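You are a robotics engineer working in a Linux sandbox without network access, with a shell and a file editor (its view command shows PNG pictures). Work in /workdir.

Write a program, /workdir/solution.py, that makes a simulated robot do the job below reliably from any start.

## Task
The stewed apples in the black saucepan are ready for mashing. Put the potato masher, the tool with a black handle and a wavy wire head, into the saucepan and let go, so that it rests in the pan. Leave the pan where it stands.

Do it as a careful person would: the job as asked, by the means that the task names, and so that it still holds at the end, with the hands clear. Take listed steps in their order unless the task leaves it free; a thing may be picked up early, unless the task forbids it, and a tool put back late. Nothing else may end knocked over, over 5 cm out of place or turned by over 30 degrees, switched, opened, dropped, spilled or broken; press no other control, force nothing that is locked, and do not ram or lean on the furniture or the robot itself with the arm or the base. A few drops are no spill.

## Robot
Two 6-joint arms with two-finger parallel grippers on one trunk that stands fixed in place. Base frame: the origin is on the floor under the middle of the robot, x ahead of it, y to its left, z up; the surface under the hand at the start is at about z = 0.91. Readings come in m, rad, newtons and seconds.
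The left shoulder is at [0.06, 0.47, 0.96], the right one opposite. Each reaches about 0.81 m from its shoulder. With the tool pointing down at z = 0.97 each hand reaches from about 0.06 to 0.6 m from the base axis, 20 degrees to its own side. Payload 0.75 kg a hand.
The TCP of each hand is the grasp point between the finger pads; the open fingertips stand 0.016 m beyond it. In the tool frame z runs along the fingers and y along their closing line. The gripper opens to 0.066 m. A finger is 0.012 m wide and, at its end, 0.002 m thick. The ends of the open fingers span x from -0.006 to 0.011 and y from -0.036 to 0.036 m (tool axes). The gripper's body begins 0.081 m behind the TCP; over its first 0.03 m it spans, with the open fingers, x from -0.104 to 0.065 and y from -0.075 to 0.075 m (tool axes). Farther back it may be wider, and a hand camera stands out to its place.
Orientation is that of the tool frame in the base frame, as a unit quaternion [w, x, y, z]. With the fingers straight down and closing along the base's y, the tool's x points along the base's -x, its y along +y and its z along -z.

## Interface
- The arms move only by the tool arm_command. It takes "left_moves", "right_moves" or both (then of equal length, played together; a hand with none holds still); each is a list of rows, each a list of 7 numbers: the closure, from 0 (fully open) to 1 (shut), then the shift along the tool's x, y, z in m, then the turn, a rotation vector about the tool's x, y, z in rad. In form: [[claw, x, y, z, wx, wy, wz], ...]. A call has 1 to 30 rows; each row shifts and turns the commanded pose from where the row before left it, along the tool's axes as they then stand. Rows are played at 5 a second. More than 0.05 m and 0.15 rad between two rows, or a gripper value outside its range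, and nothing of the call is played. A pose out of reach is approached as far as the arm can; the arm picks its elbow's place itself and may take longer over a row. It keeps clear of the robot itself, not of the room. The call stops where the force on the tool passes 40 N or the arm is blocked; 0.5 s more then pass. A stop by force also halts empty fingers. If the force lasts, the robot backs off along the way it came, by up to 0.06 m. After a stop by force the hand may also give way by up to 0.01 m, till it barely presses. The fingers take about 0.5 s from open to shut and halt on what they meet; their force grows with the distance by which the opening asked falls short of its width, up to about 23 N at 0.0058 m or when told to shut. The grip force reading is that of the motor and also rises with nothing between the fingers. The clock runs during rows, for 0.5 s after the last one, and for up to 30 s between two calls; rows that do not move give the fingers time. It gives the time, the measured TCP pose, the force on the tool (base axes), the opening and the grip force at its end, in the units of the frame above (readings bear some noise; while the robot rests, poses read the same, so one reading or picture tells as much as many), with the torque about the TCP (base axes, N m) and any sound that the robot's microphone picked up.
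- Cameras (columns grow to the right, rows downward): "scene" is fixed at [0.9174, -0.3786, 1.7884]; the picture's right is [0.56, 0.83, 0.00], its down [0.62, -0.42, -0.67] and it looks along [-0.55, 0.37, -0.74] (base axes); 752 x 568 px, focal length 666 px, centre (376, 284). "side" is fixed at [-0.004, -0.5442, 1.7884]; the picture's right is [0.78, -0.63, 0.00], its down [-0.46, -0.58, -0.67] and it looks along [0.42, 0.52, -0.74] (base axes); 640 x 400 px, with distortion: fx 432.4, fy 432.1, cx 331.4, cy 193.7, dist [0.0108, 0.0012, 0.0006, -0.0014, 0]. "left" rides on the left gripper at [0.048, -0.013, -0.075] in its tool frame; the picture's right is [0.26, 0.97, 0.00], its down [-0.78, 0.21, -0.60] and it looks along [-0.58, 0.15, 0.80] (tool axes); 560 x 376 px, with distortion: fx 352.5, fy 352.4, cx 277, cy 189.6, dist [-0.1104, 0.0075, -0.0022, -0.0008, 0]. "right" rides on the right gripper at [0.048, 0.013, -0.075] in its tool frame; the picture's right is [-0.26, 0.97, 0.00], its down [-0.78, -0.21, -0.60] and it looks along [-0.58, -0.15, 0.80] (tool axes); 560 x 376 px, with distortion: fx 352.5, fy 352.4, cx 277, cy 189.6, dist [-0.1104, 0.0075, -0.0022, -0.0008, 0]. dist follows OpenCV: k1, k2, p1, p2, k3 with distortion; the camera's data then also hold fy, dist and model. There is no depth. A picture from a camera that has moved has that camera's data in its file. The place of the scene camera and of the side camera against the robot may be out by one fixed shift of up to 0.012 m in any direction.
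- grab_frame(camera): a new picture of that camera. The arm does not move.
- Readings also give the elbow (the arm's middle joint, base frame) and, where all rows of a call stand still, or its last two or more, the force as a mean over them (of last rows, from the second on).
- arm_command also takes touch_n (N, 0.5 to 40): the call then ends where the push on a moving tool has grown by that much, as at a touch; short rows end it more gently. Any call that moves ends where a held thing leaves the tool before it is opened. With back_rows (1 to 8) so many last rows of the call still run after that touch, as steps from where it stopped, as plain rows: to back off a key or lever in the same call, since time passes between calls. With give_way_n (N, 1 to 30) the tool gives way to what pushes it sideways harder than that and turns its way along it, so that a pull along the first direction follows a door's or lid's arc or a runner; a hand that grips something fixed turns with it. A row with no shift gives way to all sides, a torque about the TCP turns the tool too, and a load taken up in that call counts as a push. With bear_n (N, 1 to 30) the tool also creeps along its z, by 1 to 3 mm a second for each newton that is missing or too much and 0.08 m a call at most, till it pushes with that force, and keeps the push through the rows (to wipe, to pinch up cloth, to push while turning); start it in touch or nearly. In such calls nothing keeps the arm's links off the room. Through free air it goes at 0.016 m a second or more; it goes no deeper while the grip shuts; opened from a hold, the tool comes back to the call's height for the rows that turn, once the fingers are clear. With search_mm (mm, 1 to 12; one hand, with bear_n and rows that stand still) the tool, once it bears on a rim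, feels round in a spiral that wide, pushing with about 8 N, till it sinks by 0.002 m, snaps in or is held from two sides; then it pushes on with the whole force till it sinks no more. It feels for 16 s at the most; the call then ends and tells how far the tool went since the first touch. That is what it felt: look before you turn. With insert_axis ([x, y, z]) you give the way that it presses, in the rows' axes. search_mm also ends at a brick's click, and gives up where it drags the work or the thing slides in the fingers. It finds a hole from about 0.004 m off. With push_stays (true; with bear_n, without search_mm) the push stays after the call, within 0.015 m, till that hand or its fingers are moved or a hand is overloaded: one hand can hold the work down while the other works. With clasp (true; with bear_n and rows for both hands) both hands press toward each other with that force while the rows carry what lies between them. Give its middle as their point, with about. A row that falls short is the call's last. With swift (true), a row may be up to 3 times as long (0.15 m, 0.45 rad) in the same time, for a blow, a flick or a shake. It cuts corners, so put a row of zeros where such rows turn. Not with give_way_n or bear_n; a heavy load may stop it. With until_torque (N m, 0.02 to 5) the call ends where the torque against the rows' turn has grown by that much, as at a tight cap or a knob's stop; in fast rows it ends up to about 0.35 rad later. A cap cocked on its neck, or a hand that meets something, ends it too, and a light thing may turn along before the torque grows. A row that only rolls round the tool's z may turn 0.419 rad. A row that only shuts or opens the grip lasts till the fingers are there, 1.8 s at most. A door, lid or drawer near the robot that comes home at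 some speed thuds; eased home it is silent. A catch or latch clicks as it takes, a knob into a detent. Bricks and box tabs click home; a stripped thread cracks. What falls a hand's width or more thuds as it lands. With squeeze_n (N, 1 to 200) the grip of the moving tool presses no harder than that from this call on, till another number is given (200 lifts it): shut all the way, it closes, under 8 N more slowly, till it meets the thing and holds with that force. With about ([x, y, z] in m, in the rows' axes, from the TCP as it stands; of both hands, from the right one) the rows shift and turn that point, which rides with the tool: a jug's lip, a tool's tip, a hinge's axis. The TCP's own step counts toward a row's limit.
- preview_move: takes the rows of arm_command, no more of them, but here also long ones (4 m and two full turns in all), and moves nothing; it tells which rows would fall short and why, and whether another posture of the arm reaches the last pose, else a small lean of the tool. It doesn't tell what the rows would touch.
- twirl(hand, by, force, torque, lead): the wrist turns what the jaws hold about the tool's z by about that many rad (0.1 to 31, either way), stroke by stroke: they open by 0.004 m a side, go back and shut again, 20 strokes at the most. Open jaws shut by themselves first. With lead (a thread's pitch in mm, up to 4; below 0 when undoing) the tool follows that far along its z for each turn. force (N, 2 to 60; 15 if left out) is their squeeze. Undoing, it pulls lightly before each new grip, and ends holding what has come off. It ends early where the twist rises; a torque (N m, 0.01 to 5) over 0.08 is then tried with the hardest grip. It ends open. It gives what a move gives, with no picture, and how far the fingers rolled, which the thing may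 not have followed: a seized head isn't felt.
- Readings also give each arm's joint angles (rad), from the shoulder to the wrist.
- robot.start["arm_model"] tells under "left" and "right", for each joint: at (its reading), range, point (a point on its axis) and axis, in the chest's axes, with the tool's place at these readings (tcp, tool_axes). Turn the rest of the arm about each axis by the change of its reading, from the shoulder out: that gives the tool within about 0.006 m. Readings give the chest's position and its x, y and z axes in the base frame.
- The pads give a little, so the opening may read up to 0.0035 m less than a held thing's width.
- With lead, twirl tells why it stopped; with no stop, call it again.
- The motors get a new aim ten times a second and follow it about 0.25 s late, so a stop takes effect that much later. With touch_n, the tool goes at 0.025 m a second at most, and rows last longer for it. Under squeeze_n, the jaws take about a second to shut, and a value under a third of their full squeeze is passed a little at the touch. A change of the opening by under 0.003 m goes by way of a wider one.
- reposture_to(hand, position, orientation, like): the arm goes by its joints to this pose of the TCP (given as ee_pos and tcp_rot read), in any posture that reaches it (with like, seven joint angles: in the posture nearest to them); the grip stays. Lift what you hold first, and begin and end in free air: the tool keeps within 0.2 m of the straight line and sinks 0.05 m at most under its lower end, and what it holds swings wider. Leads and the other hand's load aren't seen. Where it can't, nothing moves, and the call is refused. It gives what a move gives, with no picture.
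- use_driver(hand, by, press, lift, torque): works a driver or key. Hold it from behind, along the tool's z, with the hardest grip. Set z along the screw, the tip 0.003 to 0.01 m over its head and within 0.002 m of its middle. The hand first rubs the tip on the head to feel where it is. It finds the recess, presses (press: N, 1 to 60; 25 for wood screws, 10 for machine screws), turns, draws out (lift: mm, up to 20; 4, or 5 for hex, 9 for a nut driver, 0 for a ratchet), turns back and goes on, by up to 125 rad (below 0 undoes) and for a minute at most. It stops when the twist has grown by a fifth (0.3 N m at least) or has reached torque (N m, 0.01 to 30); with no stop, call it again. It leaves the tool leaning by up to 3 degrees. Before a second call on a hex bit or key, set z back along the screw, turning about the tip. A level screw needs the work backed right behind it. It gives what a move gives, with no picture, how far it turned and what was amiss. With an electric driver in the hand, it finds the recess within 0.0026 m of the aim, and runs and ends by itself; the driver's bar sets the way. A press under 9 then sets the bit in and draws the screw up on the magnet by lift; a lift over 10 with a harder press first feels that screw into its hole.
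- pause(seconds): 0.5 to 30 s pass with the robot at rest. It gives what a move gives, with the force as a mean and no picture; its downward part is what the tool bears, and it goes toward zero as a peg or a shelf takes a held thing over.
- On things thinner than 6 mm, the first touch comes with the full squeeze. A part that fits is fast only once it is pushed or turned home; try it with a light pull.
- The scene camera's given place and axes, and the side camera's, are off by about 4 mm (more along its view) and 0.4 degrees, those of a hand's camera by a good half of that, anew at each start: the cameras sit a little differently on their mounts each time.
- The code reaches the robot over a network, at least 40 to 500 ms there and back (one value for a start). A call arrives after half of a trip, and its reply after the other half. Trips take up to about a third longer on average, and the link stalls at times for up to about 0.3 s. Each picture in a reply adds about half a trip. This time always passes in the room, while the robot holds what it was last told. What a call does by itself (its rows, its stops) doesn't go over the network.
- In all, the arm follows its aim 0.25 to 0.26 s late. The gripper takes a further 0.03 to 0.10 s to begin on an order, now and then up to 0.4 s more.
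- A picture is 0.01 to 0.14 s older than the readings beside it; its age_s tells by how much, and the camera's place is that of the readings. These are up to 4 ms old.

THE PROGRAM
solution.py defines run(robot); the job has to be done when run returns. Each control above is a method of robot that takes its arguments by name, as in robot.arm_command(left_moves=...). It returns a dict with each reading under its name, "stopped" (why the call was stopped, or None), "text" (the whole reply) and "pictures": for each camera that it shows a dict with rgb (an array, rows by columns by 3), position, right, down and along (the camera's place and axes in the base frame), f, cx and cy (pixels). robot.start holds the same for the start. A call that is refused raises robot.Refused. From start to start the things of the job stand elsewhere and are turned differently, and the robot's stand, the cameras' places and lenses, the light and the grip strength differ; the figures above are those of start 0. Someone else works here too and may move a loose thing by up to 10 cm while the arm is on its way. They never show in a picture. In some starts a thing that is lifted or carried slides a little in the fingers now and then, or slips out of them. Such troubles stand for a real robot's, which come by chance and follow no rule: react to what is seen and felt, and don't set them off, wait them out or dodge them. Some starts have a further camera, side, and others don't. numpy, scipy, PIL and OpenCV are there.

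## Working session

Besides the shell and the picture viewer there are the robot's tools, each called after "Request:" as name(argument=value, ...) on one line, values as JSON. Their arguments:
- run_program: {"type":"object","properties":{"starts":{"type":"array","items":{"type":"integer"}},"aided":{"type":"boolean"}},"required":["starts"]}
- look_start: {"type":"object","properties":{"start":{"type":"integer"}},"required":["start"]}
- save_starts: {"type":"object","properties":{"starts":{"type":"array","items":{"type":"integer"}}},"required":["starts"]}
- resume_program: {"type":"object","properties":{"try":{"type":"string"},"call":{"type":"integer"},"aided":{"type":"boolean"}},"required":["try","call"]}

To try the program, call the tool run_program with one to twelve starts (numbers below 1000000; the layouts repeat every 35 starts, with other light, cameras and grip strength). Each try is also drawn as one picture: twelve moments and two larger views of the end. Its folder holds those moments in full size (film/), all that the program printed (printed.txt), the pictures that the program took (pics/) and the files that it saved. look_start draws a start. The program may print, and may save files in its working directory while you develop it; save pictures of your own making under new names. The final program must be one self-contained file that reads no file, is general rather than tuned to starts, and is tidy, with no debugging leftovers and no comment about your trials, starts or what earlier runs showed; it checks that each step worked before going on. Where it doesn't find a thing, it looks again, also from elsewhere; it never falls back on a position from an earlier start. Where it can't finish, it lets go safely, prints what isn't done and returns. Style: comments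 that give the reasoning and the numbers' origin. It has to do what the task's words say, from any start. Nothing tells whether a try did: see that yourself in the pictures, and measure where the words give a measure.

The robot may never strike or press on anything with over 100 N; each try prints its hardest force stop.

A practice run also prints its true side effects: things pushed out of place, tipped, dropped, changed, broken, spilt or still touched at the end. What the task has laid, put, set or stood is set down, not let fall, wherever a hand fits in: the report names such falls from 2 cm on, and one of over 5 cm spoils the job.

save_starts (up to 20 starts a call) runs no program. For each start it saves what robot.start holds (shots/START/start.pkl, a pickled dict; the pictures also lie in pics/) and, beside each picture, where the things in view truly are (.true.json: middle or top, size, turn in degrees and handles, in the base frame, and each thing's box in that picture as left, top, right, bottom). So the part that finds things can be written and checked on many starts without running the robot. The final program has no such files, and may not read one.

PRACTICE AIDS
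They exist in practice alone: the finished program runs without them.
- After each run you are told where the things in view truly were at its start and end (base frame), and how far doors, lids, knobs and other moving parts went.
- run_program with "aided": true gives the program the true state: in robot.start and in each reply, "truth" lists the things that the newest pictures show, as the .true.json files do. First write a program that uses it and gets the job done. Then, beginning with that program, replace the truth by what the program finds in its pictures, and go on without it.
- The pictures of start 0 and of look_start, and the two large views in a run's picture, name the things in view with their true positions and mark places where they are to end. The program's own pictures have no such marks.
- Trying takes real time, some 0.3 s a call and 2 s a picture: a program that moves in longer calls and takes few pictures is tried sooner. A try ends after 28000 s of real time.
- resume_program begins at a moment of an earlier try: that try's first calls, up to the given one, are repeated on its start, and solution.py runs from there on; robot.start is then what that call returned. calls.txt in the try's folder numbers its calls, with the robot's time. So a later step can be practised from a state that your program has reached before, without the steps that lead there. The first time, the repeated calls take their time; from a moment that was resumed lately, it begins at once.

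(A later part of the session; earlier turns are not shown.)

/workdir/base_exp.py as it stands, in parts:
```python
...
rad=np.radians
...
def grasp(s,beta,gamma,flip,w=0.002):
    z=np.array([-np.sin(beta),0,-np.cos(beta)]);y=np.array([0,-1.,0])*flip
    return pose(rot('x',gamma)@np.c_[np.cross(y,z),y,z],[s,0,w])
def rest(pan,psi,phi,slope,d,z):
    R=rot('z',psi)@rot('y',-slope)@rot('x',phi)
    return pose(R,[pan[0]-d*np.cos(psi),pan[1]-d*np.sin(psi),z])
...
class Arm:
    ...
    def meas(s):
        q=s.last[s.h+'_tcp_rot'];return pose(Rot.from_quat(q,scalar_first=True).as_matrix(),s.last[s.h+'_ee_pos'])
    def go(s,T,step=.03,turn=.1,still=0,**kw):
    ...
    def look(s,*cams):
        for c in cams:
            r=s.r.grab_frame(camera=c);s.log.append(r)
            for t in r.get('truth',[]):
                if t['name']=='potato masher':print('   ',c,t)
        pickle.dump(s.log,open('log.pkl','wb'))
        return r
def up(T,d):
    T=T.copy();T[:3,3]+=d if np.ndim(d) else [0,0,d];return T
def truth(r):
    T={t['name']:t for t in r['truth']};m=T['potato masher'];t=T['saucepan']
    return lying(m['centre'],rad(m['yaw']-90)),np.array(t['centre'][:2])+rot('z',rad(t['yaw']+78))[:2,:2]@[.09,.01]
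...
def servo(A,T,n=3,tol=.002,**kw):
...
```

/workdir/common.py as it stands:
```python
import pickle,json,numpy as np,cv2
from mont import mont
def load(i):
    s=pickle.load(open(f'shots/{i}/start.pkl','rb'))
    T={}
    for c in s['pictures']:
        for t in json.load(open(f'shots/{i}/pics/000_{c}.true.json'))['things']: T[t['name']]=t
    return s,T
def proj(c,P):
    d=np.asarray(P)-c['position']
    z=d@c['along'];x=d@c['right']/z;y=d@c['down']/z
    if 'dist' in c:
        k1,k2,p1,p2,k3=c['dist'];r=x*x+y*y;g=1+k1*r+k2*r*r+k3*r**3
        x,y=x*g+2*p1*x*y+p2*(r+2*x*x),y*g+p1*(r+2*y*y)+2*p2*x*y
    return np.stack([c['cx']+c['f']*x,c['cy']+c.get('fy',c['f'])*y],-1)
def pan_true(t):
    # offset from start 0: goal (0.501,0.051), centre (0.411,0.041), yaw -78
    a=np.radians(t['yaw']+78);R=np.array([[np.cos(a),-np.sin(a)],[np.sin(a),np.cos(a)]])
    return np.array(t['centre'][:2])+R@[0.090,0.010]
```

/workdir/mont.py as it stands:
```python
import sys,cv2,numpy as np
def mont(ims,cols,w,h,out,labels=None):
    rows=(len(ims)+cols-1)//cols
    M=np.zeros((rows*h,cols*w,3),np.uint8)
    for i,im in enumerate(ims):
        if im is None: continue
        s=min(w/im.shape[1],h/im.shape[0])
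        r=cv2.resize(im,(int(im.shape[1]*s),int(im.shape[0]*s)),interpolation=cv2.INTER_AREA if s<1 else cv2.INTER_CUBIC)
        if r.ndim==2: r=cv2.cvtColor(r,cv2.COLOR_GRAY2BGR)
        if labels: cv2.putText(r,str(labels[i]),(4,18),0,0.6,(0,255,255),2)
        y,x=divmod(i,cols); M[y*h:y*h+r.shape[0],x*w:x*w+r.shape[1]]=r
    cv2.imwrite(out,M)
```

Request:
run_program(starts=[0], aided=true)

```text
start 0: the program ran to its end; ended at 38 s after 43 calls; force stops 0; side effects: none; picture: runs/004_start0/film.png
truly, at the start (base frame, m): potato masher middle [0.414, -0.253, 0.939], turned 98.0 degrees; saucepan middle [0.411, 0.041, 0.981], turned -78.0 degrees; lid middle [0.6, 0.58, 1.002], turned 90.0 degrees; honey jar middle [0.6, 0.58, 0.958], turned 90.0 degrees; back right burner knob middle [0.617, -0.515, 0.926], turned to 0.0 degrees (shut 0.0, open 245.0); blender plug middle [0.63, 0.347, 0.978], turned 0.0 degrees; front right burner knob middle [0.617, -0.415, 0.926], turned to 230.0 degrees (shut 0.0, open 245.0)
truly, at the end (base frame, m): potato masher middle [0.528, 0.025, 1.015], turned -141.0 degrees; saucepan middle [0.411, 0.041, 0.981], turned -78.0 degrees; blender rotor middle [0.693, 0.054, 0.942], turned to 0.0 degrees (shut 0.0, open 360.0); lid middle [0.6, 0.58, 1.002], turned 90.0 degrees; honey jar middle [0.6, 0.58, 0.958], turned 90.0 degrees; blender plug middle [0.63, 0.347, 0.978], turned 0.0 degrees; front right burner knob middle [0.617, -0.415, 0.926], turned to 230.0 degrees (shut 0.0, open 245.0)
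truly, parts that move: back right burner knob turns from 0 (shut) to 245 (open) degrees: 0 at the start, 0 to 0 on the way, 0 at the end; front right burner knob turns from 0 (shut) to 245 (open) degrees: 230 at the start, 230 to 230 on the way, 230 at the end; blender rotor turns from 0 (shut) to 360 (open) degrees: 0 at the start, 0 to 0 on the way, 0 at the end
0.1] F [-1.6, -2.2, -9.4] [0.18, -0.34, 0.11] w 0.0267 22.2 None []
      servo 2 need [ 0.001 -0.005 -0.02   0.006  0.018 -0.011] lag [-0.004 -0.057  0.02   0.004 -0.02   0.004] err [ 0.0013 -0.0022  0.0033]
    scene {'name': 'potato masher', 'centre': [0.517, 0.004, 1.046], 'size': [0.092, 0.255, 0.065], 'yaw': -111.0, 'tilt': 62, 'foot_top_z': [0.925, 1.167]}
    right {'name': 'potato masher', 'centre': [0.517, 0.004, 1.046], 'size': [0.092, 0.255, 0.065], 'yaw': -111.0, 'tilt': 62, 'foot_top_z': [0.925, 1.167]}
t 30.8 cmd [ 0.551  -0.0459  1.0897] err [ 0.003   0.0051 -0.0291] [-2.2  2.1 -0.1] F [20.4, 23.8, 4.9] [-0.25, 0.37, -0.18] w 0.0267 21.9 None []
      servo 0 need [ 0.001 -0.011  0.081 -0.016 -0.069  0.035] lag [-0.003 -0.054  0.021 -0.005 -0.019  0.007] err [ 0.0002 -0.0003  0.0016]
    scene {'name': 'potato masher', 'centre': [0.515, 0.006, 1.03], 'size': [0.092, 0.255, 0.065], 'yaw': -110.0, 'tilt': 62, 'foot_top_z': [0.91, 1.15]}
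    right {'name': 'potato masher', 'centre': [0.515, 0.006, 1.03], 'size': [0.092, 0.255, 0.065], 'yaw': -110.0, 'tilt': 62, 'foot_top_z': [0.909, 1.15]}
    side {'name': 'potato masher', 'centre': [0.515, 0.006, 1.03], 'size': [0.092, 0.255, 0.065], 'yaw': -110.0, 'tilt': 62, 'foot_top_z': [0.909, 1.15]}
t 33.7 cmd [ 0.551  -0.0459  1.0897] err [ 0.0031  0.0041 -0.0278] [-2.2  1.5  0.1] F [12.1, 12.7, 0.6] [-0.1, 0.19, -0.12] w 0.0426 0.1 None []
    right {'name': 'potato masher', 'centre': [0.53, 0.022, 1.017], 'size': [0.092, 0.255, 0.065], 'yaw': -141.0, 'tilt': 29, 'foot_top_z': [0.923, 1.112]}
    scene {'name': 'potato masher', 'centre': [0.53, 0.023, 1.017], 'size': [0.092, 0.255, 0.065], 'yaw': -141.0, 'tilt': 29, 'foot_top_z': [0.922, 1.112]}
    side {'name': 'potato masher', 'centre': [0.53, 0.023, 1.017], 'size': [0.092, 0.255, 0.065], 'yaw': -141.0, 'tilt': 29, 'foot_top_z': [0.922, 1.112]}
t 37.0 cmd [ 0.4921 -0.0678  1.1392] err [ 0.0048  0.006  -0.0216] [-2.   0.9  0.1] F [16.1, 19.0, 3.7] [0.3, -0.16, 0.26] w 0.0426 0.1 None []
    right {'name': 'potato masher', 'centre': [0.528, 0.025, 1.015], 'size': [0.092, 0.255, 0.065], 'yaw': -141.0, 'tilt': 30, 'foot_top_z': [0.919, 1.111]}
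    scene {'name': 'potato masher', 'centre': [0.528, 0.025, 1.015], 'size': [0.092, 0.255, 0.065], 'yaw': -141.0, 'tilt': 30, 'foot_top_z': [0.919, 1.111]}
    side {'name': 'potato masher', 'centre': [0.528, 0.025, 1.015], 'size': [0.092, 0.255, 0.065], 'yaw': -141.0, 'tilt': 30, 'foot_top_z': [0.919, 1.111]}
```

```bash
cd /workdir; grep -v "right {\|side {" runs/004_start0/printed.txt | sed "s/'name': 'potato masher', //; s/'size': \[[^]]*\], //" | cut -c1-170 | head -48; python -c "
from common import *
import glob
f=sorted(glob.glob('runs/004_start0/pics/*.png'))[4:];print([x[-13:] for x in f])
f=[f[i] for i in (2,4,6,7,9,10,16,17,20,22,23,24)]
mont([(255*(cv2.imread(x)/255.)**.7).astype(np.uint8) for x in f],4,480,360,'v/z.png',[x[-13:-4] for x in f])"
```

```text
t 2.6 cmd [ 0.3498 -0.262   0.9785] err [-0.0005 -0.0005  0.0049] [ 0.1 -0.5 -0.3] F [0.5, -0.3, 6.1] [-0.25, 0.34, -0.09] w 0.0659 0.0 None []
      servo 0 need [ 0.723  0.195  0.461 -0.217 -0.931  0.678] lag [-0.003  0.011  0.003  0.006 -0.008 -0.009] err [-0.0005 -0.0005  0.0049]
t 4.7 cmd [ 0.3503 -0.2627  0.9238] err [0.0004 0.0012 0.0046] [ 0.1 -0.6  0.2] F [0.1, 2.2, 7.2] [-0.25, 0.32, -0.12] w 0.0659 0.0 None []
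      servo 0 need [-0.003  0.082  0.109 -0.027 -0.179  0.044] lag [-0.005  0.009  0.004  0.006 -0.005 -0.003] err [ 0.0009  0.0005 -0.0001]
t 6.8 cmd [ 0.3503 -0.2627  0.9238] err [0.0009 0.0005 0.0037] [ 0.  -0.5  0.1] F [-4.8, -3.2, 4.0] [0.0, -0.09, 0.0] w 0.0271 22.6 None []
    scene {'centre': [0.414, -0.249, 0.94], 'yaw': 99.0, 'tilt': 3, 'foot_top_z': [0.903, 0.976]}
t 8.9 cmd [ 0.3496 -0.262   0.9683] err [-0.0006 -0.002  -0.013 ] [-1.6  1.3 -0.1] F [1.9, 0.3, -11.2] [0.2, -0.3, 0.11] w 0.0269 22.2 None []
      servo 0 need [ 0.001 -0.063 -0.081  0.034  0.14  -0.047] lag [-0.001 -0.031 -0.008  0.008  0.002 -0.006] err [-0.0008 -0.002  -0.0132]
    scene {'centre': [0.412, -0.25, 0.967], 'yaw': 99.0, 'tilt': 3, 'foot_top_z': [0.931, 1.003]}
t 11.0 cmd [ 0.3465 -0.2631  1.1016] err [ 0.001  -0.0001 -0.0145] [-1.7  1.2 -0.2] F [3.7, 1.9, -9.1] [0.15, -0.31, 0.01] w 0.0269 21.8 None []
      servo 0 need [ 0.002 -0.095 -0.349  0.041  0.4   -0.094] lag [-0.003 -0.022 -0.021  0.01   0.006 -0.007] err [-0.0023 -0.0012 -0.0014]
t 15.9 cmd [ 0.573  -0.0697  1.1097] err [-0.0025  0.0013 -0.0062] [-1.1  0.2  0.3] F [-19.8, -11.9, -10.0] [0.13, -0.37, -0.11] w 0.0269 21.9 None []
      servo 0 need [-0.124  0.708 -0.776  0.467 -0.521 -2.319] lag [-0.007 -0.    -0.012  0.015 -0.001 -0.002] err [-0.0005  0.0018  0.0035]
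t 16.7 cmd [ 0.5726 -0.0721  1.101 ] err [-0.0015  0.0016 -0.0018] [-0.8 -0.5  0.5] F [0.0, 2.0, 2.6] [0.04, -0.34, -0.09] w 0.0269 22.6 None []
      servo 1 need [-0.004 -0.     0.009  0.004 -0.001  0.006] lag [-0.006 -0.    -0.002  0.011  0.     0.007] err [ 0.0001 -0.0003 -0.0008]
    scene {'centre': [0.532, -0.018, 1.108], 'yaw': -148.0, 'tilt': 55, 'foot_top_z': [1.048, 1.169]}
t 19.9 cmd [ 0.5584 -0.0481  1.096 ] err [-0.0003 -0.0001 -0.0051] [-0.8  0.3  0.3] F [-18.3, -20.3, -11.1] [0.3, -0.23, 0.16] w 0.0269 22.2 None []
      servo 0 need [ 0.186  0.086 -0.162 -0.625  0.164  0.137] lag [-0.    -0.004 -0.006 -0.    -0.002  0.008] err [-0.0002 -0.     -0.0041]
t 20.7 cmd [ 0.5585 -0.0481  1.1001] err [ 0.0006  0.0012 -0.0062] [-1.   0.2  0.3] F [4.1, 4.3, 5.0] [-0.26, 0.38, -0.13] w 0.0269 21.3 None []
      servo 1 need [-0.    -0.004 -0.003 -0.    -0.003  0.001] lag [-0.002 -0.011  0.003  0.004 -0.004  0.009] err [ 0.0008  0.0013 -0.0011]
    scene {'centre': [0.521, 0.002, 1.068], 'yaw': -114.0, 'tilt': 61, 'foot_top_z': [0.952, 1.183]}
t 22.7 cmd [ 0.5538 -0.0405  1.089 ] err [-0.0003  0.0007 -0.0051] [-0.8  0.4  0.2] F [-17.7, -20.8, -10.9] [0.3, -0.21, 0.19] w 0.0269 21.8 None []
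      servo 0 need [ 0.037  0.017 -0.007 -0.096  0.021  0.019] lag [-0.002 -0.009  0.004 -0.    -0.008  0.007] err [-0.0003  0.0007 -0.0051]
t 23.8 cmd [ 0.5541 -0.0412  1.0941] err [-0.0003  0.0013 -0.0091] [-1.3  0.8 -0.1] F [-9.2, -10.5, -5.1] [-0.05, 0.25, -0.07] w 0.0269 21.7 None []
      servo 1 need [-0.002 -0.009  0.004 -0.    -0.008 -0.002] lag [-0.004 -0.02   0.014  0.004 -0.021  0.005] err [-0.      0.0006 -0.004 ]
t 24.6 cmd [ 0.5541 -0.0418  1.0981] err [ 0.0005  0.0032 -0.0149] [-1.8  0.9  0.1] F [10.2, 11.7, 5.4] [-0.25, 0.35, -0.14] w 0.0267 22.2 None []
      servo 2 need [-0.003 -0.011  0.01   0.004 -0.013  0.005] lag [-0.006 -0.029  0.014  0.007 -0.017  0.006] err [ 0.0008  0.0019 -0.0058]
    scene {'centre': [0.517, 0.008, 1.05], 'yaw': -110.0, 'tilt': 63, 'foot_top_z': [0.929, 1.172]}
t 26.3 cmd [ 0.554  -0.0444  1.0892] err [ 0.0007  0.0065 -0.0221] [-2.1  1.7  0.4] F [16.7, 18.9, 6.1] [-0.19, 0.41, -0.11] w 0.0269 22.0 None []
      servo 0 need [-0.002 -0.021  0.07  -0.014 -0.049  0.032] lag [-0.007 -0.048  0.029 -0.005 -0.025  0.016] err [ 0.0009  0.0026 -0.0069]
t 27.6 cmd [ 0.5529 -0.0472  1.096 ] err [ 0.0021  0.007  -0.031 ] [-2.3  1.8  0.3] F [15.1, 16.4, 0.8] [0.09, 0.02, 0.08] w 0.0267 21.9 None []
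      servo 1 need [-0.001 -0.018  0.015 -0.005 -0.008  0.01 ] lag [-0.006 -0.052  0.009  0.001 -0.007  0.004] err [ 0.0012  0.0003 -0.009 ]
t 28.8 cmd [ 0.5515 -0.0482  1.1078] err [ 0.0036  0.0055 -0.0305] [-2.6  2.  -0.1] F [-1.6, -2.2, -9.4] [0.18, -0.34, 0.11] w 0.0267 22.2 None []
      servo 2 need [ 0.001 -0.005 -0.02   0.006  0.018 -0.011] lag [-0.004 -0.057  0.02   0.004 -0.02   0.004] err [ 0.0013 -0.0022  0.0033]
    scene {'centre': [0.517, 0.004, 1.046], 'yaw': -111.0, 'tilt': 62, 'foot_top_z': [0.925, 1.167]}
t 30.8 cmd [ 0.551  -0.0459  1.0897] err [ 0.003   0.0051 -0.0291] [-2.2  2.1 -0.1] F [20.4, 23.8, 4.9] [-0.25, 0.37, -0.18] w 0.0267 21.9 None []
      servo 0 need [ 0.001 -0.011  0.081 -0.016 -0.069  0.035] lag [-0.003 -0.054  0.021 -0.005 -0.019  0.007] err [ 0.0002 -0.0003  0.0016]
    scene {'centre': [0.515, 0.006, 1.03], 'yaw': -110.0, 'tilt': 62, 'foot_top_z': [0.91, 1.15]}
t 33.7 cmd [ 0.551  -0.0459  1.0897] err [ 0.0031  0.0041 -0.0278] [-2.2  1.5  0.1] F [12.1, 12.7, 0.6] [-0.1, 0.19, -0.12] w 0.0426 0.1 None []
    scene {'centre': [0.53, 0.023, 1.017], 'yaw': -141.0, 'tilt': 29, 'foot_top_z': [0.922, 1.112]}
t 37.0 cmd [ 0.4921 -0.0678  1.1392] err [ 0.0048  0.006  -0.0216] [-2.   0.9  0.1] F [16.1, 19.0, 3.7] [0.3, -0.16, 0.26] w 0.0426 0.1 None []
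    scene {'centre': [0.528, 0.025, 1.015], 'yaw': -141.0, 'tilt': 30, 'foot_top_z': [0.919, 1.111]}
['002_right.png', '004_right.png', '007_right.png', '008_scene.png', '010_right.png', '011_scene.png', '016_right.png', '017_scene.png', '/018_side.png', '021_right.png', '022_scene.png', '/023_side.png', '027_scene.png', '028_right.png', '032_scene.png', '033_right.png', '035_scene.png', '036_right.png', '/037_side.png', '039_right.png', '040_scene.png', '/041_side.png', '043_right.png', '044_scene.png', '/045_side.png']
```

View /workdir/v/z.png

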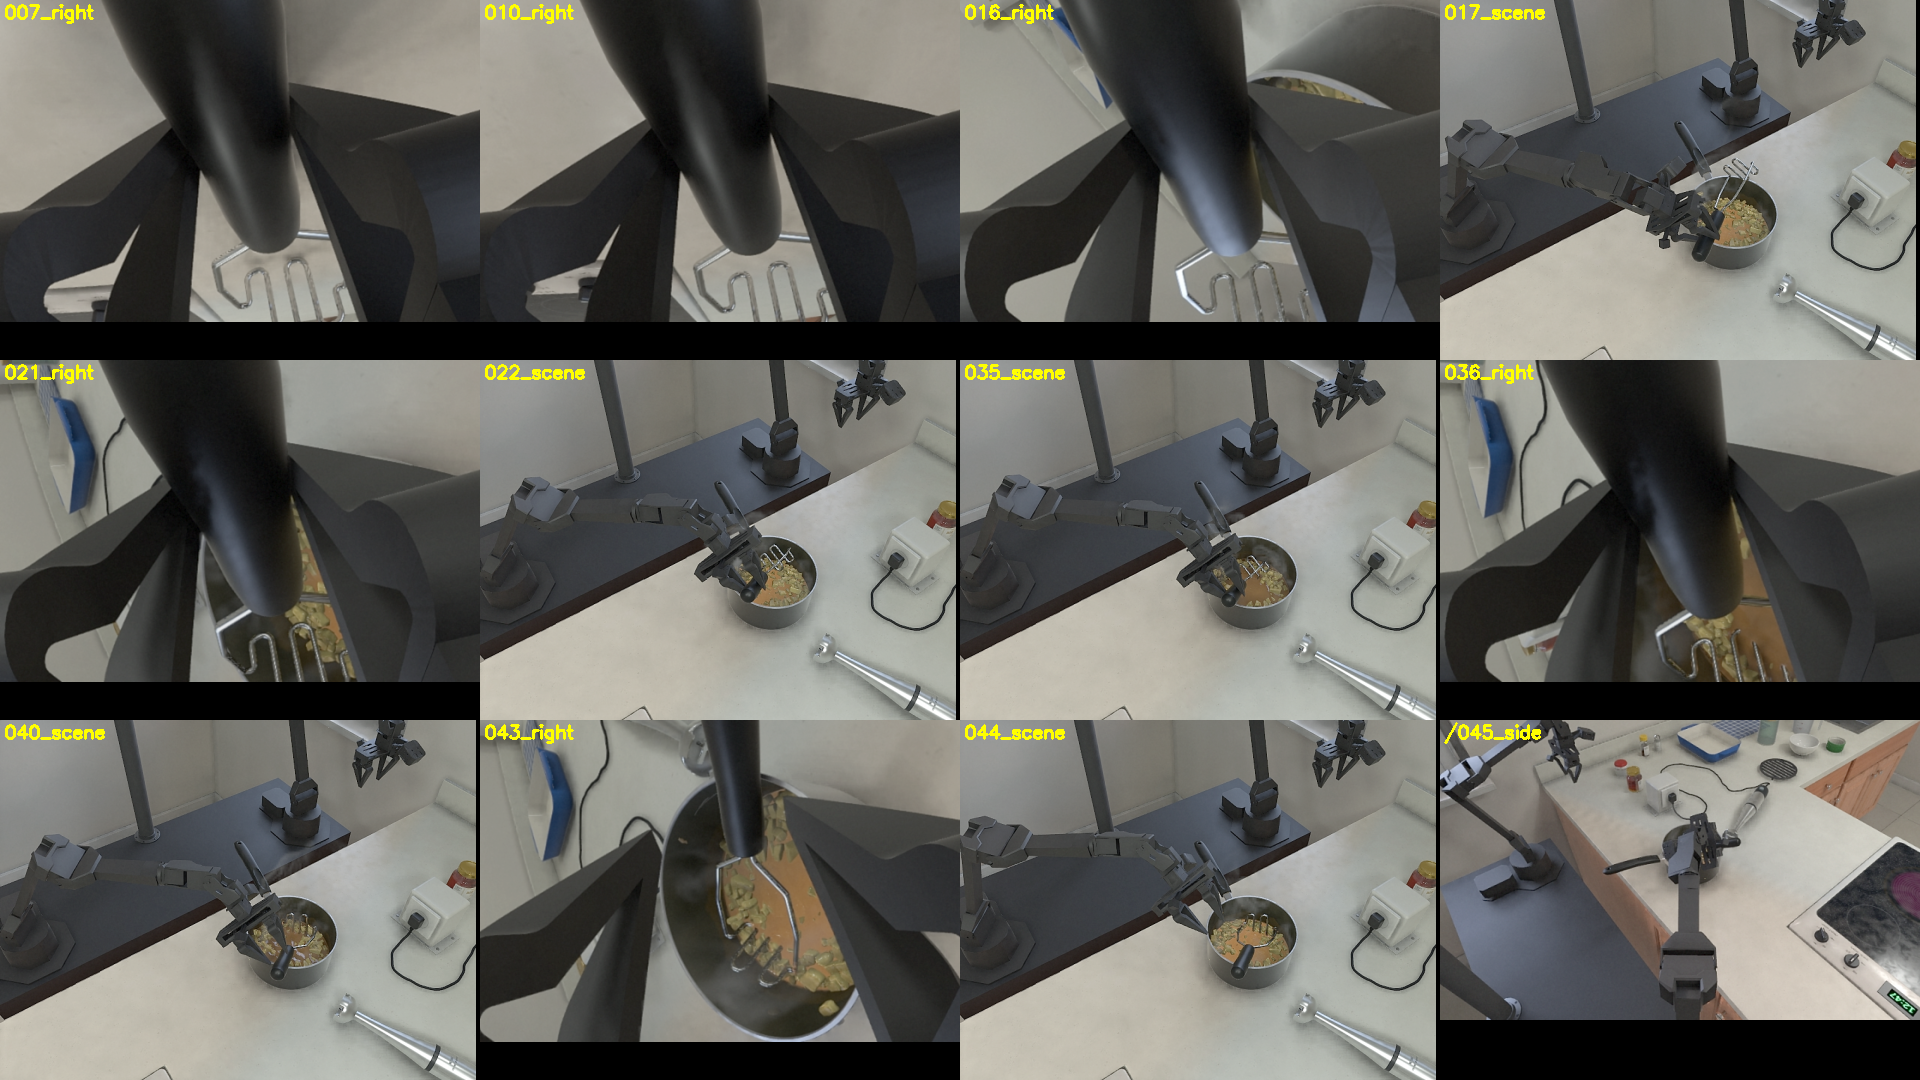

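```bash
cd /workdir; tail -8 runs/004_start0/calls.txt | cut -c1-150; cat base_exp.py > solution.py; cat >> solution.py <<'E'
def run(robot):
    A=Arm(robot,'right')
    for t in (2,5,10,20,30,30):
        robot.pause(seconds=t);A.look('scene')
    A.look('right')
E
```

```text
36 33.7 s arm_command
37 33.9 s grab_frame
38 34.1 s grab_frame
39 34.3 s grab_frame
40 37.0 s arm_command
41 37.2 s grab_frame
42 37.4 s grab_frame
43 37.6 s grab_frame
```

Request:
resume_program(try="runs/004_start0", call=40, aided=true)

```text
start 0: the program ran to its end; ended at 140 s after 13 calls; force stops 0; side effects: none; picture: runs/005_start0/film.png
truly, at the start (base frame, m): potato masher middle [0.414, -0.253, 0.939], turned 98.0 degrees; saucepan middle [0.411, 0.041, 0.981], turned -78.0 degrees; lid middle [0.6, 0.58, 1.002], turned 90.0 degrees; honey jar middle [0.6, 0.58, 0.958], turned 90.0 degrees; back right burner knob middle [0.617, -0.515, 0.926], turned to 0.0 degrees (shut 0.0, open 245.0); blender plug middle [0.63, 0.347, 0.978], turned 0.0 degrees; front right burner knob middle [0.617, -0.415, 0.926], turned to 230.0 degrees (shut 0.0, open 245.0)
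truly, at the end (base frame, m): potato masher middle [0.528, 0.025, 1.015], turned -141.0 degrees; saucepan middle [0.411, 0.041, 0.981], turned -78.0 degrees; blender rotor middle [0.693, 0.054, 0.942], turned to 0.0 degrees (shut 0.0, open 360.0); lid middle [0.6, 0.58, 1.002], turned 90.0 degrees; honey jar middle [0.6, 0.58, 0.958], turned 90.0 degrees; blender plug middle [0.63, 0.347, 0.978], turned 0.0 degrees
truly, parts that move: back right burner knob turns from 0 (shut) to 245 (open) degrees: 0 at the start, 0 to 0 on the way, 0 at the end; front right burner knob turns from 0 (shut) to 245 (open) degrees: 230 at the start, 230 to 230 on the way, 230 at the end; blender rotor turns from 0 (shut) to 360 (open) degrees: 0 at the start, 0 to 0 on the way, 0 at the end
    scene {'name': 'potato masher', 'centre': [0.528, 0.025, 1.015], 'size': [0.092, 0.255, 0.065], 'yaw': -141.0, 'tilt': 30, 'foot_top_z': [0.919, 1.111]}
    scene {'name': 'potato masher', 'centre': [0.528, 0.025, 1.015], 'size': [0.092, 0.255, 0.065], 'yaw': -141.0, 'tilt': 30, 'foot_top_z': [0.919, 1.111]}
    scene {'name': 'potato masher', 'centre': [0.528, 0.025, 1.015], 'size': [0.092, 0.255, 0.065], 'yaw': -141.0, 'tilt': 30, 'foot_top_z': [0.919, 1.111]}
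    scene {'name': 'potato masher', 'centre': [0.528, 0.025, 1.015], 'size': [0.092, 0.255, 0.065], 'yaw': -141.0, 'tilt': 30, 'foot_top_z': [0.919, 1.111]}
    scene {'name': 'potato masher', 'centre': [0.528, 0.025, 1.015], 'size': [0.092, 0.255, 0.065], 'yaw': -141.0, 'tilt': 30, 'foot_top_z': [0.919, 1.111]}
    scene {'name': 'potato masher', 'centre': [0.528, 0.025, 1.015], 'size': [0.092, 0.255, 0.065], 'yaw': -141.0, 'tilt': 30, 'foot_top_z': [0.919, 1.111]}
    right {'name': 'potato masher', 'centre': [0.528, 0.025, 1.015], 'size': [0.092, 0.255, 0.065], 'yaw': -141.0, 'tilt': 30, 'foot_top_z': [0.919, 1.111]}
```

```bash
cd /workdir; cat base_exp.py > solution.py; cat >> solution.py <<'E'
def run(robot):
    M,pan=truth(robot.start);A=Arm(robot,'right')
    k=int(robot.start['pictures']['scene']['f']*10)%3
    d=[0.0,.025,.05][k];print('d',d,list(robot.start['pictures']))
    cams=[c for c in ('right','scene','side') if c in robot.start['pictures']]
    G=grasp(.215,rad(30),0,1,0);T=M@G
    servo(A,up(T,-.07*T[:3,2]),1);A.look('right')
    servo(A,up(T,.0),step=.01);A.look('right')
    A.claw=1;A.go(A.cmd,still=4);A.look('right')
    servo(A,up(T,.04),1,step=.01);A.look('right')
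    servo(A,up(T,.16),1)
    psi,phi=rad(285),rad(55)
    sl=np.arctan2(1.044-.96,.1+d)
    servo(A,rest(pan,psi,phi,0,.02,1.10)@G,2);A.look(*cams)
    servo(A,rest(pan,psi,phi,rad(20),.02,1.03)@G,step=.015,turn=.06);A.look(*cams)
    servo(A,rest(pan,psi,phi,sl,d,.975)@G,step=.01)
    X=rest(pan,psi,phi,sl,d,.96)
    servo(A,X@G,step=.005);A.look(*cams);print('want',X@[.125,0,.0065,1])
    A.claw=.3;A.go(A.cmd,still=6);A.look('right')
    servo(A,up(A.meas(),-.08*A.cmd[:3,2]),1,step=.01,still=2);robot.pause(seconds=5);A.look(*cams)
    print('d',d,'.'*1500)
E
```

```text
(no output)
```

Request:
run_program(starts=[35,70,105,140,175,210], aided=true)

```text
start 35: the program ran to its end; ended at 48 s after 34 calls; force stops 1, the hardest at 40 N; side effects: none; picture: runs/006_start35/film.png
truly, at the start (base frame, m): potato masher middle [0.414, -0.253, 0.939], turned 98.0 degrees; saucepan middle [0.411, 0.041, 0.981], turned -78.0 degrees; lid middle [0.6, 0.58, 1.002], turned 90.0 degrees; honey jar middle [0.6, 0.58, 0.958], turned 90.0 degrees; back right burner knob middle [0.617, -0.515, 0.926], turned to 0.0 degrees (shut 0.0, open 245.0); blender plug middle [0.63, 0.347, 0.978], turned 0.0 degrees; front right burner knob middle [0.617, -0.415, 0.926], turned to 230.0 degrees (shut 0.0, open 245.0)
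truly, at the end (base frame, m): potato masher middle [0.625, -0.012, 0.93], turned -12.0 degrees; saucepan middle [0.411, 0.041, 0.981], turned -77.0 degrees; blender rotor middle [0.693, 0.054, 0.942], turned to 0.0 degrees (shut 0.0, open 360.0); lid middle [0.6, 0.58, 1.002], turned 90.0 degrees; honey jar middle [0.6, 0.58, 0.958], turned 90.0 degrees; front right burner knob middle [0.617, -0.415, 0.926], turned to 230.0 degrees (shut 0.0, open 245.0); blender plug middle [0.63, 0.347, 0.978], turned 0.0 degrees
truly, parts that move: back right burner knob turns from 0 (shut) to 245 (open) degrees: 0 at the start, 0 to 0 on the way, 0 at the end; front right burner knob turns from 0 (shut) to 245 (open) degrees: 230 at the start, 230 to 230 on the way, 230 at the end; blender rotor turns from 0 (shut) to 360 (open) degrees: 0 at the start, 0 to 0 on the way, 0 at the end
0.0003 -0.0015] [-1.   0.1  0.3] F [7.4, 7.9, 2.6] [-0.29, 0.21, -0.17] w 0.0465 0.1 None []
    right {'name': 'potato masher', 'centre': [0.625, -0.012, 0.93], 'size': [0.092, 0.255, 0.065], 'yaw': -12.0, 'tilt': 139, 'foot_top_z': [0.86, 1.0]}
t 40.3 cmd [ 0.4898 -0.1297  1.1527] err [ 0.0027  0.0012 -0.0035] [-1.  -0.1  0. ] F [15.6, 13.7, 6.5] [0.3, -0.18, 0.18] w 0.0465 0.1 None []
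      servo 0 need [ 0.048 -0.182  0.084 -0.015  0.109  0.015] lag [-0.002 -0.014  0.01   0.012 -0.006  0.003] err [ 0.0017  0.0002 -0.0036]
    right {'name': 'potato masher', 'centre': [0.625, -0.012, 0.93], 'size': [0.092, 0.255, 0.065], 'yaw': -12.0, 'tilt': 139, 'foot_top_z': [0.86, 1.0]}
    scene {'name': 'potato masher', 'centre': [0.625, -0.012, 0.93], 'size': [0.092, 0.255, 0.065], 'yaw': -12.0, 'tilt': 139, 'foot_top_z': [0.86, 1.0]}
    side {'name': 'potato masher', 'centre': [0.625, -0.012, 0.93], 'size': [0.092, 0.255, 0.065], 'yaw': -12.0, 'tilt': 139, 'foot_top_z': [0.86, 1.0]}
d 0.0 ............................................................................................................................................................................................................................................................................................................................................................................................................................................................................................................................................................................................................................................................................................................................................................................................................................................................................................................................................................................................................................................................................................................................................................................................................................................................................................................................................................................................................................................................................................................................................................

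start 70: the program ran to its end; ended at 41 s after 37 calls; force stops 1, the hardest at 40 N; side effects: masher was dropped, not set down; potato masher was let fall 11 cm into its place; picture: runs/006_start70/film.png
truly, at the start (base frame, m): potato masher middle [0.414, -0.253, 0.939], turned 98.0 degrees; saucepan middle [0.411, 0.041, 0.981], turned -78.0 degrees; lid middle [0.6, 0.58, 1.002], turned 90.0 degrees; honey jar middle [0.6, 0.58, 0.958], turned 90.0 degrees; back right burner knob middle [0.617, -0.515, 0.926], turned to 0.0 degrees (shut 0.0, open 245.0); blender plug middle [0.63, 0.347, 0.978], turned 0.0 degrees; front right burner knob middle [0.617, -0.415, 0.926], turned to 230.0 degrees (shut 0.0, open 245.0)
truly, at the end (base frame, m): potato masher middle [0.676, 0.017, 0.93], turned -34.0 degrees; saucepan middle [0.414, 0.042, 0.981], turned -71.0 degrees; blender rotor middle [0.692, 0.056, 0.942], turned to 0.0 degrees (shut 0.0, open 360.0); lid middle [0.6, 0.58, 1.002], turned 90.0 degrees; honey jar middle [0.6, 0.58, 0.958], turned 90.0 degrees; front right burner knob middle [0.617, -0.415, 0.926], turned to 230.0 degrees (shut 0.0, open 245.0); blender plug middle [0.63, 0.347, 0.978], turned 0.0 degrees
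truly, parts that move: back right burner knob turns from 0 (shut) to 245 (open) degrees: 0 at the start, 0 to 0 on the way, 0 at the end; front right burner knob turns from 0 (shut) to 245 (open) degrees: 230 at the start, 230 to 230 on the way, 230 at the end; blender rotor turns from 0 (shut) to 360 (open) degrees: 0 at the start, 0 to 0 on the way, 0 at the end
011 -0.0019  0.0157] [-0.  -1.4 -0.3] F [0.1, 1.1, 5.1] [-0.3, 0.24, -0.1] w 0.0462 0.1 None []
    right {'name': 'potato masher', 'centre': [0.676, 0.017, 0.93], 'size': [0.092, 0.255, 0.065], 'yaw': -34.0, 'tilt': 139, 'foot_top_z': [0.86, 1.0]}
t 34.4 cmd [ 0.4746 -0.0971  1.1008] err [ 0.0007  0.002  -0.0056] [-1.4 -0.1  0.1] F [14.3, 11.9, 3.1] [0.29, -0.2, 0.14] w 0.0462 0.0 None []
      servo 0 need [ 0.024 -0.208  0.12  -0.004  0.092  0.006] lag [-0.008 -0.015  0.008  0.023 -0.01  -0.006] err [-0.0002  0.0012 -0.0093]
    right {'name': 'potato masher', 'centre': [0.676, 0.017, 0.93], 'size': [0.092, 0.255, 0.065], 'yaw': -34.0, 'tilt': 139, 'foot_top_z': [0.86, 1.0]}
    scene {'name': 'potato masher', 'centre': [0.676, 0.017, 0.93], 'size': [0.092, 0.255, 0.065], 'yaw': -34.0, 'tilt': 139, 'foot_top_z': [0.86, 1.0]}
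    side {'name': 'potato masher', 'centre': [0.676, 0.017, 0.93], 'size': [0.092, 0.255, 0.065], 'yaw': -34.0, 'tilt': 139, 'foot_top_z': [0.86, 1.0]}
d 0.05 ............................................................................................................................................................................................................................................................................................................................................................................................................................................................................................................................................................................................................................................................................................................................................................................................................................................................................................................................................................................................................................................................................................................................................................................................................................................................................................................................................................................................................................................................................................................................................................

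start 105: the program ran to its end; ended at 37 s after 33 calls; force stops 1, the hardest at 40 N; side effects: none; picture: runs/006_start105/film.png
truly, at the start (base frame, m): potato masher middle [0.414, -0.253, 0.939], turned 98.0 degrees; saucepan middle [0.411, 0.041, 0.981], turned -78.0 degrees; lid middle [0.6, 0.58, 1.002], turned 90.0 degrees; honey jar middle [0.6, 0.58, 0.958], turned 90.0 degrees; back right burner knob middle [0.617, -0.515, 0.926], turned to 0.0 degrees (shut 0.0, open 245.0); blender plug middle [0.63, 0.347, 0.978], turned 0.0 degrees; front right burner knob middle [0.617, -0.415, 0.926], turned to 230.0 degrees (shut 0.0, open 245.0)
truly, at the end (base frame, m): potato masher middle [0.643, -0.01, 0.931], turned -34.0 degrees; saucepan middle [0.411, 0.041, 0.981], turned -77.0 degrees; blender rotor middle [0.693, 0.054, 0.942], turned to 0.0 degrees (shut 0.0, open 360.0); lid middle [0.6, 0.58, 1.002], turned 90.0 degrees; front right burner knob middle [0.617, -0.415, 0.926], turned to 230.0 degrees (shut 0.0, open 245.0); honey jar middle [0.6, 0.58, 0.958], turned 90.0 degrees; blender plug middle [0.63, 0.347, 0.978], turned 0.0 degrees
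truly, parts that move: back right burner knob turns from 0 (shut) to 245 (open) degrees: 0 at the start, 0 to 0 on the way, 0 at the end; front right burner knob turns from 0 (shut) to 245 (open) degrees: 230 at the start, 230 to 230 on the way, 230 at the end; blender rotor turns from 0 (shut) to 360 (open) degrees: 0 at the start, 0 to 0 on the way, 0 at the end
[-0.1 -0.1 -0.3] F [-0.2, -1.7, -0.3] [0.07, 0.01, 0.0] w 0.0464 0.2 None []
    right {'name': 'potato masher', 'centre': [0.523, -0.007, 1.025], 'size': [0.092, 0.255, 0.065], 'yaw': -152.0, 'tilt': 41, 'foot_top_z': [0.918, 1.132]}
t 30.7 cmd [ 0.4892 -0.1227  1.1303] err [ 0.004   0.003  -0.0163] [-0.9  1.  -0. ] F [15.9, 13.1, 4.8] [0.36, -0.22, 0.16] w 0.0464 0.1 None []
      servo 0 need [ 0.037 -0.199  0.108 -0.011  0.098  0.014] lag [ 0.002 -0.027 -0.005  0.     0.009 -0.001] err [ 0.0033  0.0023 -0.0196]
    right {'name': 'potato masher', 'centre': [0.643, -0.01, 0.931], 'size': [0.092, 0.255, 0.065], 'yaw': -34.0, 'tilt': 135, 'foot_top_z': [0.859, 1.004]}
    scene {'name': 'potato masher', 'centre': [0.643, -0.01, 0.931], 'size': [0.092, 0.255, 0.065], 'yaw': -34.0, 'tilt': 135, 'foot_top_z': [0.859, 1.004]}
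    side {'name': 'potato masher', 'centre': [0.643, -0.01, 0.931], 'size': [0.092, 0.255, 0.065], 'yaw': -34.0, 'tilt': 135, 'foot_top_z': [0.859, 1.004]}
d 0.025 ............................................................................................................................................................................................................................................................................................................................................................................................................................................................................................................................................................................................................................................................................................................................................................................................................................................................................................................................................................................................................................................................................................................................................................................................................................................................................................................................................................................................................................................................................................................................................................

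start 140: the program ran to its end; ended at 39 s after 37 calls; force stops 1, the hardest at 40 N; side effects: none; picture: runs/006_start140/film.png
truly, at the start (base frame, m): potato masher middle [0.414, -0.253, 0.939], turned 98.0 degrees; saucepan middle [0.411, 0.041, 0.981], turned -78.0 degrees; lid middle [0.6, 0.58, 1.002], turned 90.0 degrees; honey jar middle [0.6, 0.58, 0.958], turned 90.0 degrees; back right burner knob middle [0.617, -0.515, 0.926], turned to 0.0 degrees (shut 0.0, open 245.0); blender plug middle [0.63, 0.347, 0.978], turned 0.0 degrees; front right burner knob middle [0.617, -0.415, 0.926], turned to 230.0 degrees (shut 0.0, open 245.0)
truly, at the end (base frame, m): potato masher middle [0.499, -0.002, 1.018], turned -126.0 degrees; saucepan middle [0.411, 0.041, 0.981], turned -78.0 degrees; blender rotor middle [0.693, 0.054, 0.942], turned to 0.0 degrees (shut 0.0, open 360.0); lid middle [0.6, 0.58, 1.002], turned 90.0 degrees; honey jar middle [0.6, 0.58, 0.958], turned 90.0 degrees; front right burner knob middle [0.617, -0.415, 0.926], turned to 230.0 degrees (shut 0.0, open 245.0); blender plug middle [0.63, 0.347, 0.978], turned 0.0 degrees
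truly, parts that move: back right burner knob turns from 0 (shut) to 245 (open) degrees: 0 at the start, 0 to 0 on the way, 0 at the end; front right burner knob turns from 0 (shut) to 245 (open) degrees: 230 at the start, 230 to 230 on the way, 230 at the end; blender rotor turns from 0 (shut) to 360 (open) degrees: 0 at the start, 0 to 0 on the way, 0 at the end
-1.8  0.6 -0.5] F [-3.1, -2.6, -1.4] [0.09, -0.1, 0.01] w 0.0465 0.1 None []
    right {'name': 'potato masher', 'centre': [0.5, -0.003, 1.018], 'size': [0.092, 0.255, 0.065], 'yaw': -126.0, 'tilt': 62, 'foot_top_z': [0.909, 1.127]}
t 33.2 cmd [ 0.4829 -0.1147  1.1199] err [ 0.0016  0.001  -0.0064] [-1.6  0.1 -0.2] F [14.8, 11.9, 4.6] [0.35, -0.23, 0.12] w 0.0465 0.0 None []
      servo 0 need [ 0.026 -0.215  0.138 -0.008  0.081  0.011] lag [-0.006 -0.017  0.01   0.024 -0.016 -0.007] err [ 0.0001 -0.0004  0.0009]
    right {'name': 'potato masher', 'centre': [0.499, -0.002, 1.018], 'size': [0.092, 0.255, 0.065], 'yaw': -126.0, 'tilt': 62, 'foot_top_z': [0.909, 1.126]}
    scene {'name': 'potato masher', 'centre': [0.499, -0.002, 1.018], 'size': [0.092, 0.255, 0.065], 'yaw': -126.0, 'tilt': 62, 'foot_top_z': [0.909, 1.126]}
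    side {'name': 'potato masher', 'centre': [0.499, -0.002, 1.018], 'size': [0.092, 0.255, 0.065], 'yaw': -126.0, 'tilt': 62, 'foot_top_z': [0.909, 1.126]}
d 0.05 ............................................................................................................................................................................................................................................................................................................................................................................................................................................................................................................................................................................................................................................................................................................................................................................................................................................................................................................................................................................................................................................................................................................................................................................................................................................................................................................................................................................................................................................................................................................................................................

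start 175: the program ran to its end; ended at 37 s after 38 calls; force stops 1, the hardest at 40 N; side effects: none; picture: runs/006_start175/film.png
truly, at the start (base frame, m): potato masher middle [0.414, -0.253, 0.939], turned 98.0 degrees; saucepan middle [0.411, 0.041, 0.981], turned -78.0 degrees; lid middle [0.6, 0.58, 1.002], turned 90.0 degrees; honey jar middle [0.6, 0.58, 0.958], turned 90.0 degrees; back right burner knob middle [0.617, -0.515, 0.926], turned to 0.0 degrees (shut 0.0, open 245.0); blender plug middle [0.63, 0.347, 0.978], turned 0.0 degrees; front right burner knob middle [0.617, -0.415, 0.926], turned to 230.0 degrees (shut 0.0, open 245.0)
truly, at the end (base frame, m): potato masher middle [0.642, -0.015, 0.932], turned -32.0 degrees; saucepan middle [0.411, 0.041, 0.981], turned -77.0 degrees; blender rotor middle [0.693, 0.054, 0.942], turned to 0.0 degrees (shut 0.0, open 360.0); lid middle [0.6, 0.58, 1.002], turned 90.0 degrees; honey jar middle [0.6, 0.58, 0.958], turned 90.0 degrees; front right burner knob middle [0.617, -0.415, 0.926], turned to 230.0 degrees (shut 0.0, open 245.0); blender plug middle [0.63, 0.347, 0.978], turned 0.0 degrees
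truly, parts that move: back right burner knob turns from 0 (shut) to 245 (open) degrees: 0 at the start, 0 to 0 on the way, 0 at the end; front right burner knob turns from 0 (shut) to 245 (open) degrees: 230 at the start, 230 to 230 on the way, 230 at the end; blender rotor turns from 0 (shut) to 360 (open) degrees: 0 at the start, 0 to 0 on the way, 0 at the end
-2.4  0.5  0.7] F [6.6, 6.1, -2.6] [-0.34, 0.23, -0.19] w 0.0464 0.7 None []
    right {'name': 'potato masher', 'centre': [0.522, -0.033, 1.028], 'size': [0.092, 0.255, 0.065], 'yaw': -135.0, 'tilt': 52, 'foot_top_z': [0.909, 1.148]}
t 31.3 cmd [ 0.4829 -0.1348  1.1552] err [ 0.0013  0.006  -0.0021] [-1.6 -0.6  0.7] F [14.3, 11.9, 4.1] [0.3, -0.22, 0.18] w 0.0464 0.0 None []
      servo 0 need [ 0.049 -0.185  0.09  -0.015  0.106  0.016] lag [-0.014 -0.022  0.023  0.022 -0.011  0.01 ] err [-0.0048 -0.0001  0.004 ]
    right {'name': 'potato masher', 'centre': [0.642, -0.015, 0.932], 'size': [0.092, 0.255, 0.065], 'yaw': -32.0, 'tilt': 134, 'foot_top_z': [0.859, 1.004]}
    scene {'name': 'potato masher', 'centre': [0.642, -0.015, 0.932], 'size': [0.092, 0.255, 0.065], 'yaw': -32.0, 'tilt': 134, 'foot_top_z': [0.859, 1.004]}
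    side {'name': 'potato masher', 'centre': [0.642, -0.015, 0.932], 'size': [0.092, 0.255, 0.065], 'yaw': -32.0, 'tilt': 134, 'foot_top_z': [0.859, 1.004]}
d 0.0 ............................................................................................................................................................................................................................................................................................................................................................................................................................................................................................................................................................................................................................................................................................................................................................................................................................................................................................................................................................................................................................................................................................................................................................................................................................................................................................................................................................................................................................................................................................................................................................

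start 210: the program ran to its end; ended at 37 s after 37 calls; force stops 1, the hardest at 46 N; side effects: none; picture: runs/006_start210/film.png
truly, at the start (base frame, m): potato masher middle [0.414, -0.253, 0.939], turned 98.0 degrees; saucepan middle [0.411, 0.041, 0.981], turned -78.0 degrees; lid middle [0.6, 0.58, 1.002], turned 90.0 degrees; honey jar middle [0.6, 0.58, 0.958], turned 90.0 degrees; back right burner knob middle [0.617, -0.515, 0.926], turned to 0.0 degrees (shut 0.0, open 245.0); blender plug middle [0.63, 0.347, 0.978], turned 0.0 degrees; front right burner knob middle [0.617, -0.415, 0.926], turned to 230.0 degrees (shut 0.0, open 245.0)
truly, at the end (base frame, m): potato masher middle [0.554, -0.056, 1.012], turned -157.0 degrees; saucepan middle [0.411, 0.041, 0.981], turned -77.0 degrees; blender rotor middle [0.693, 0.054, 0.942], turned to 0.0 degrees (shut 0.0, open 360.0); lid middle [0.6, 0.58, 1.002], turned 90.0 degrees; honey jar middle [0.6, 0.58, 0.958], turned 90.0 degrees; front right burner knob middle [0.617, -0.415, 0.926], turned to 230.0 degrees (shut 0.0, open 245.0); blender plug middle [0.63, 0.347, 0.978], turned 0.0 degrees
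truly, parts that move: back right burner knob turns from 0 (shut) to 245 (open) degrees: 0 at the start, 0 to 0 on the way, 0 at the end; front right burner knob turns from 0 (shut) to 245 (open) degrees: 230 at the start, 230 to 230 on the way, 230 at the end; blender rotor turns from 0 (shut) to 360 (open) degrees: 0 at the start, 0 to 0 on the way, 0 at the end
 [-1.7  0.6 -0.3] F [4.9, 2.9, -5.2] [0.2, -0.37, 0.08] w 0.0467 0.1 None []
    right {'name': 'potato masher', 'centre': [0.554, -0.056, 1.012], 'size': [0.092, 0.255, 0.065], 'yaw': -157.0, 'tilt': 44, 'foot_top_z': [0.897, 1.127]}
t 31.4 cmd [ 0.4877 -0.1336  1.1602] err [ 0.0009  0.0009 -0.0045] [-1.3 -0.1 -0.3] F [14.4, 12.7, 6.5] [0.33, -0.2, 0.17] w 0.0467 0.1 None []
      servo 0 need [ 0.049 -0.185  0.089 -0.015  0.107  0.015] lag [-0.007 -0.012  0.004  0.023 -0.011 -0.007] err [-0.0012 -0.0012  0.0038]
    right {'name': 'potato masher', 'centre': [0.554, -0.056, 1.012], 'size': [0.092, 0.255, 0.065], 'yaw': -157.0, 'tilt': 44, 'foot_top_z': [0.897, 1.127]}
    scene {'name': 'potato masher', 'centre': [0.554, -0.056, 1.012], 'size': [0.092, 0.255, 0.065], 'yaw': -157.0, 'tilt': 44, 'foot_top_z': [0.897, 1.127]}
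    side {'name': 'potato masher', 'centre': [0.554, -0.056, 1.012], 'size': [0.092, 0.255, 0.065], 'yaw': -157.0, 'tilt': 44, 'foot_top_z': [0.897, 1.127]}
d 0.0 ............................................................................................................................................................................................................................................................................................................................................................................................................................................................................................................................................................................................................................................................................................................................................................................................................................................................................................................................................................................................................................................................................................................................................................................................................................................................................................................................................................................................................................................................................................................................................................
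```

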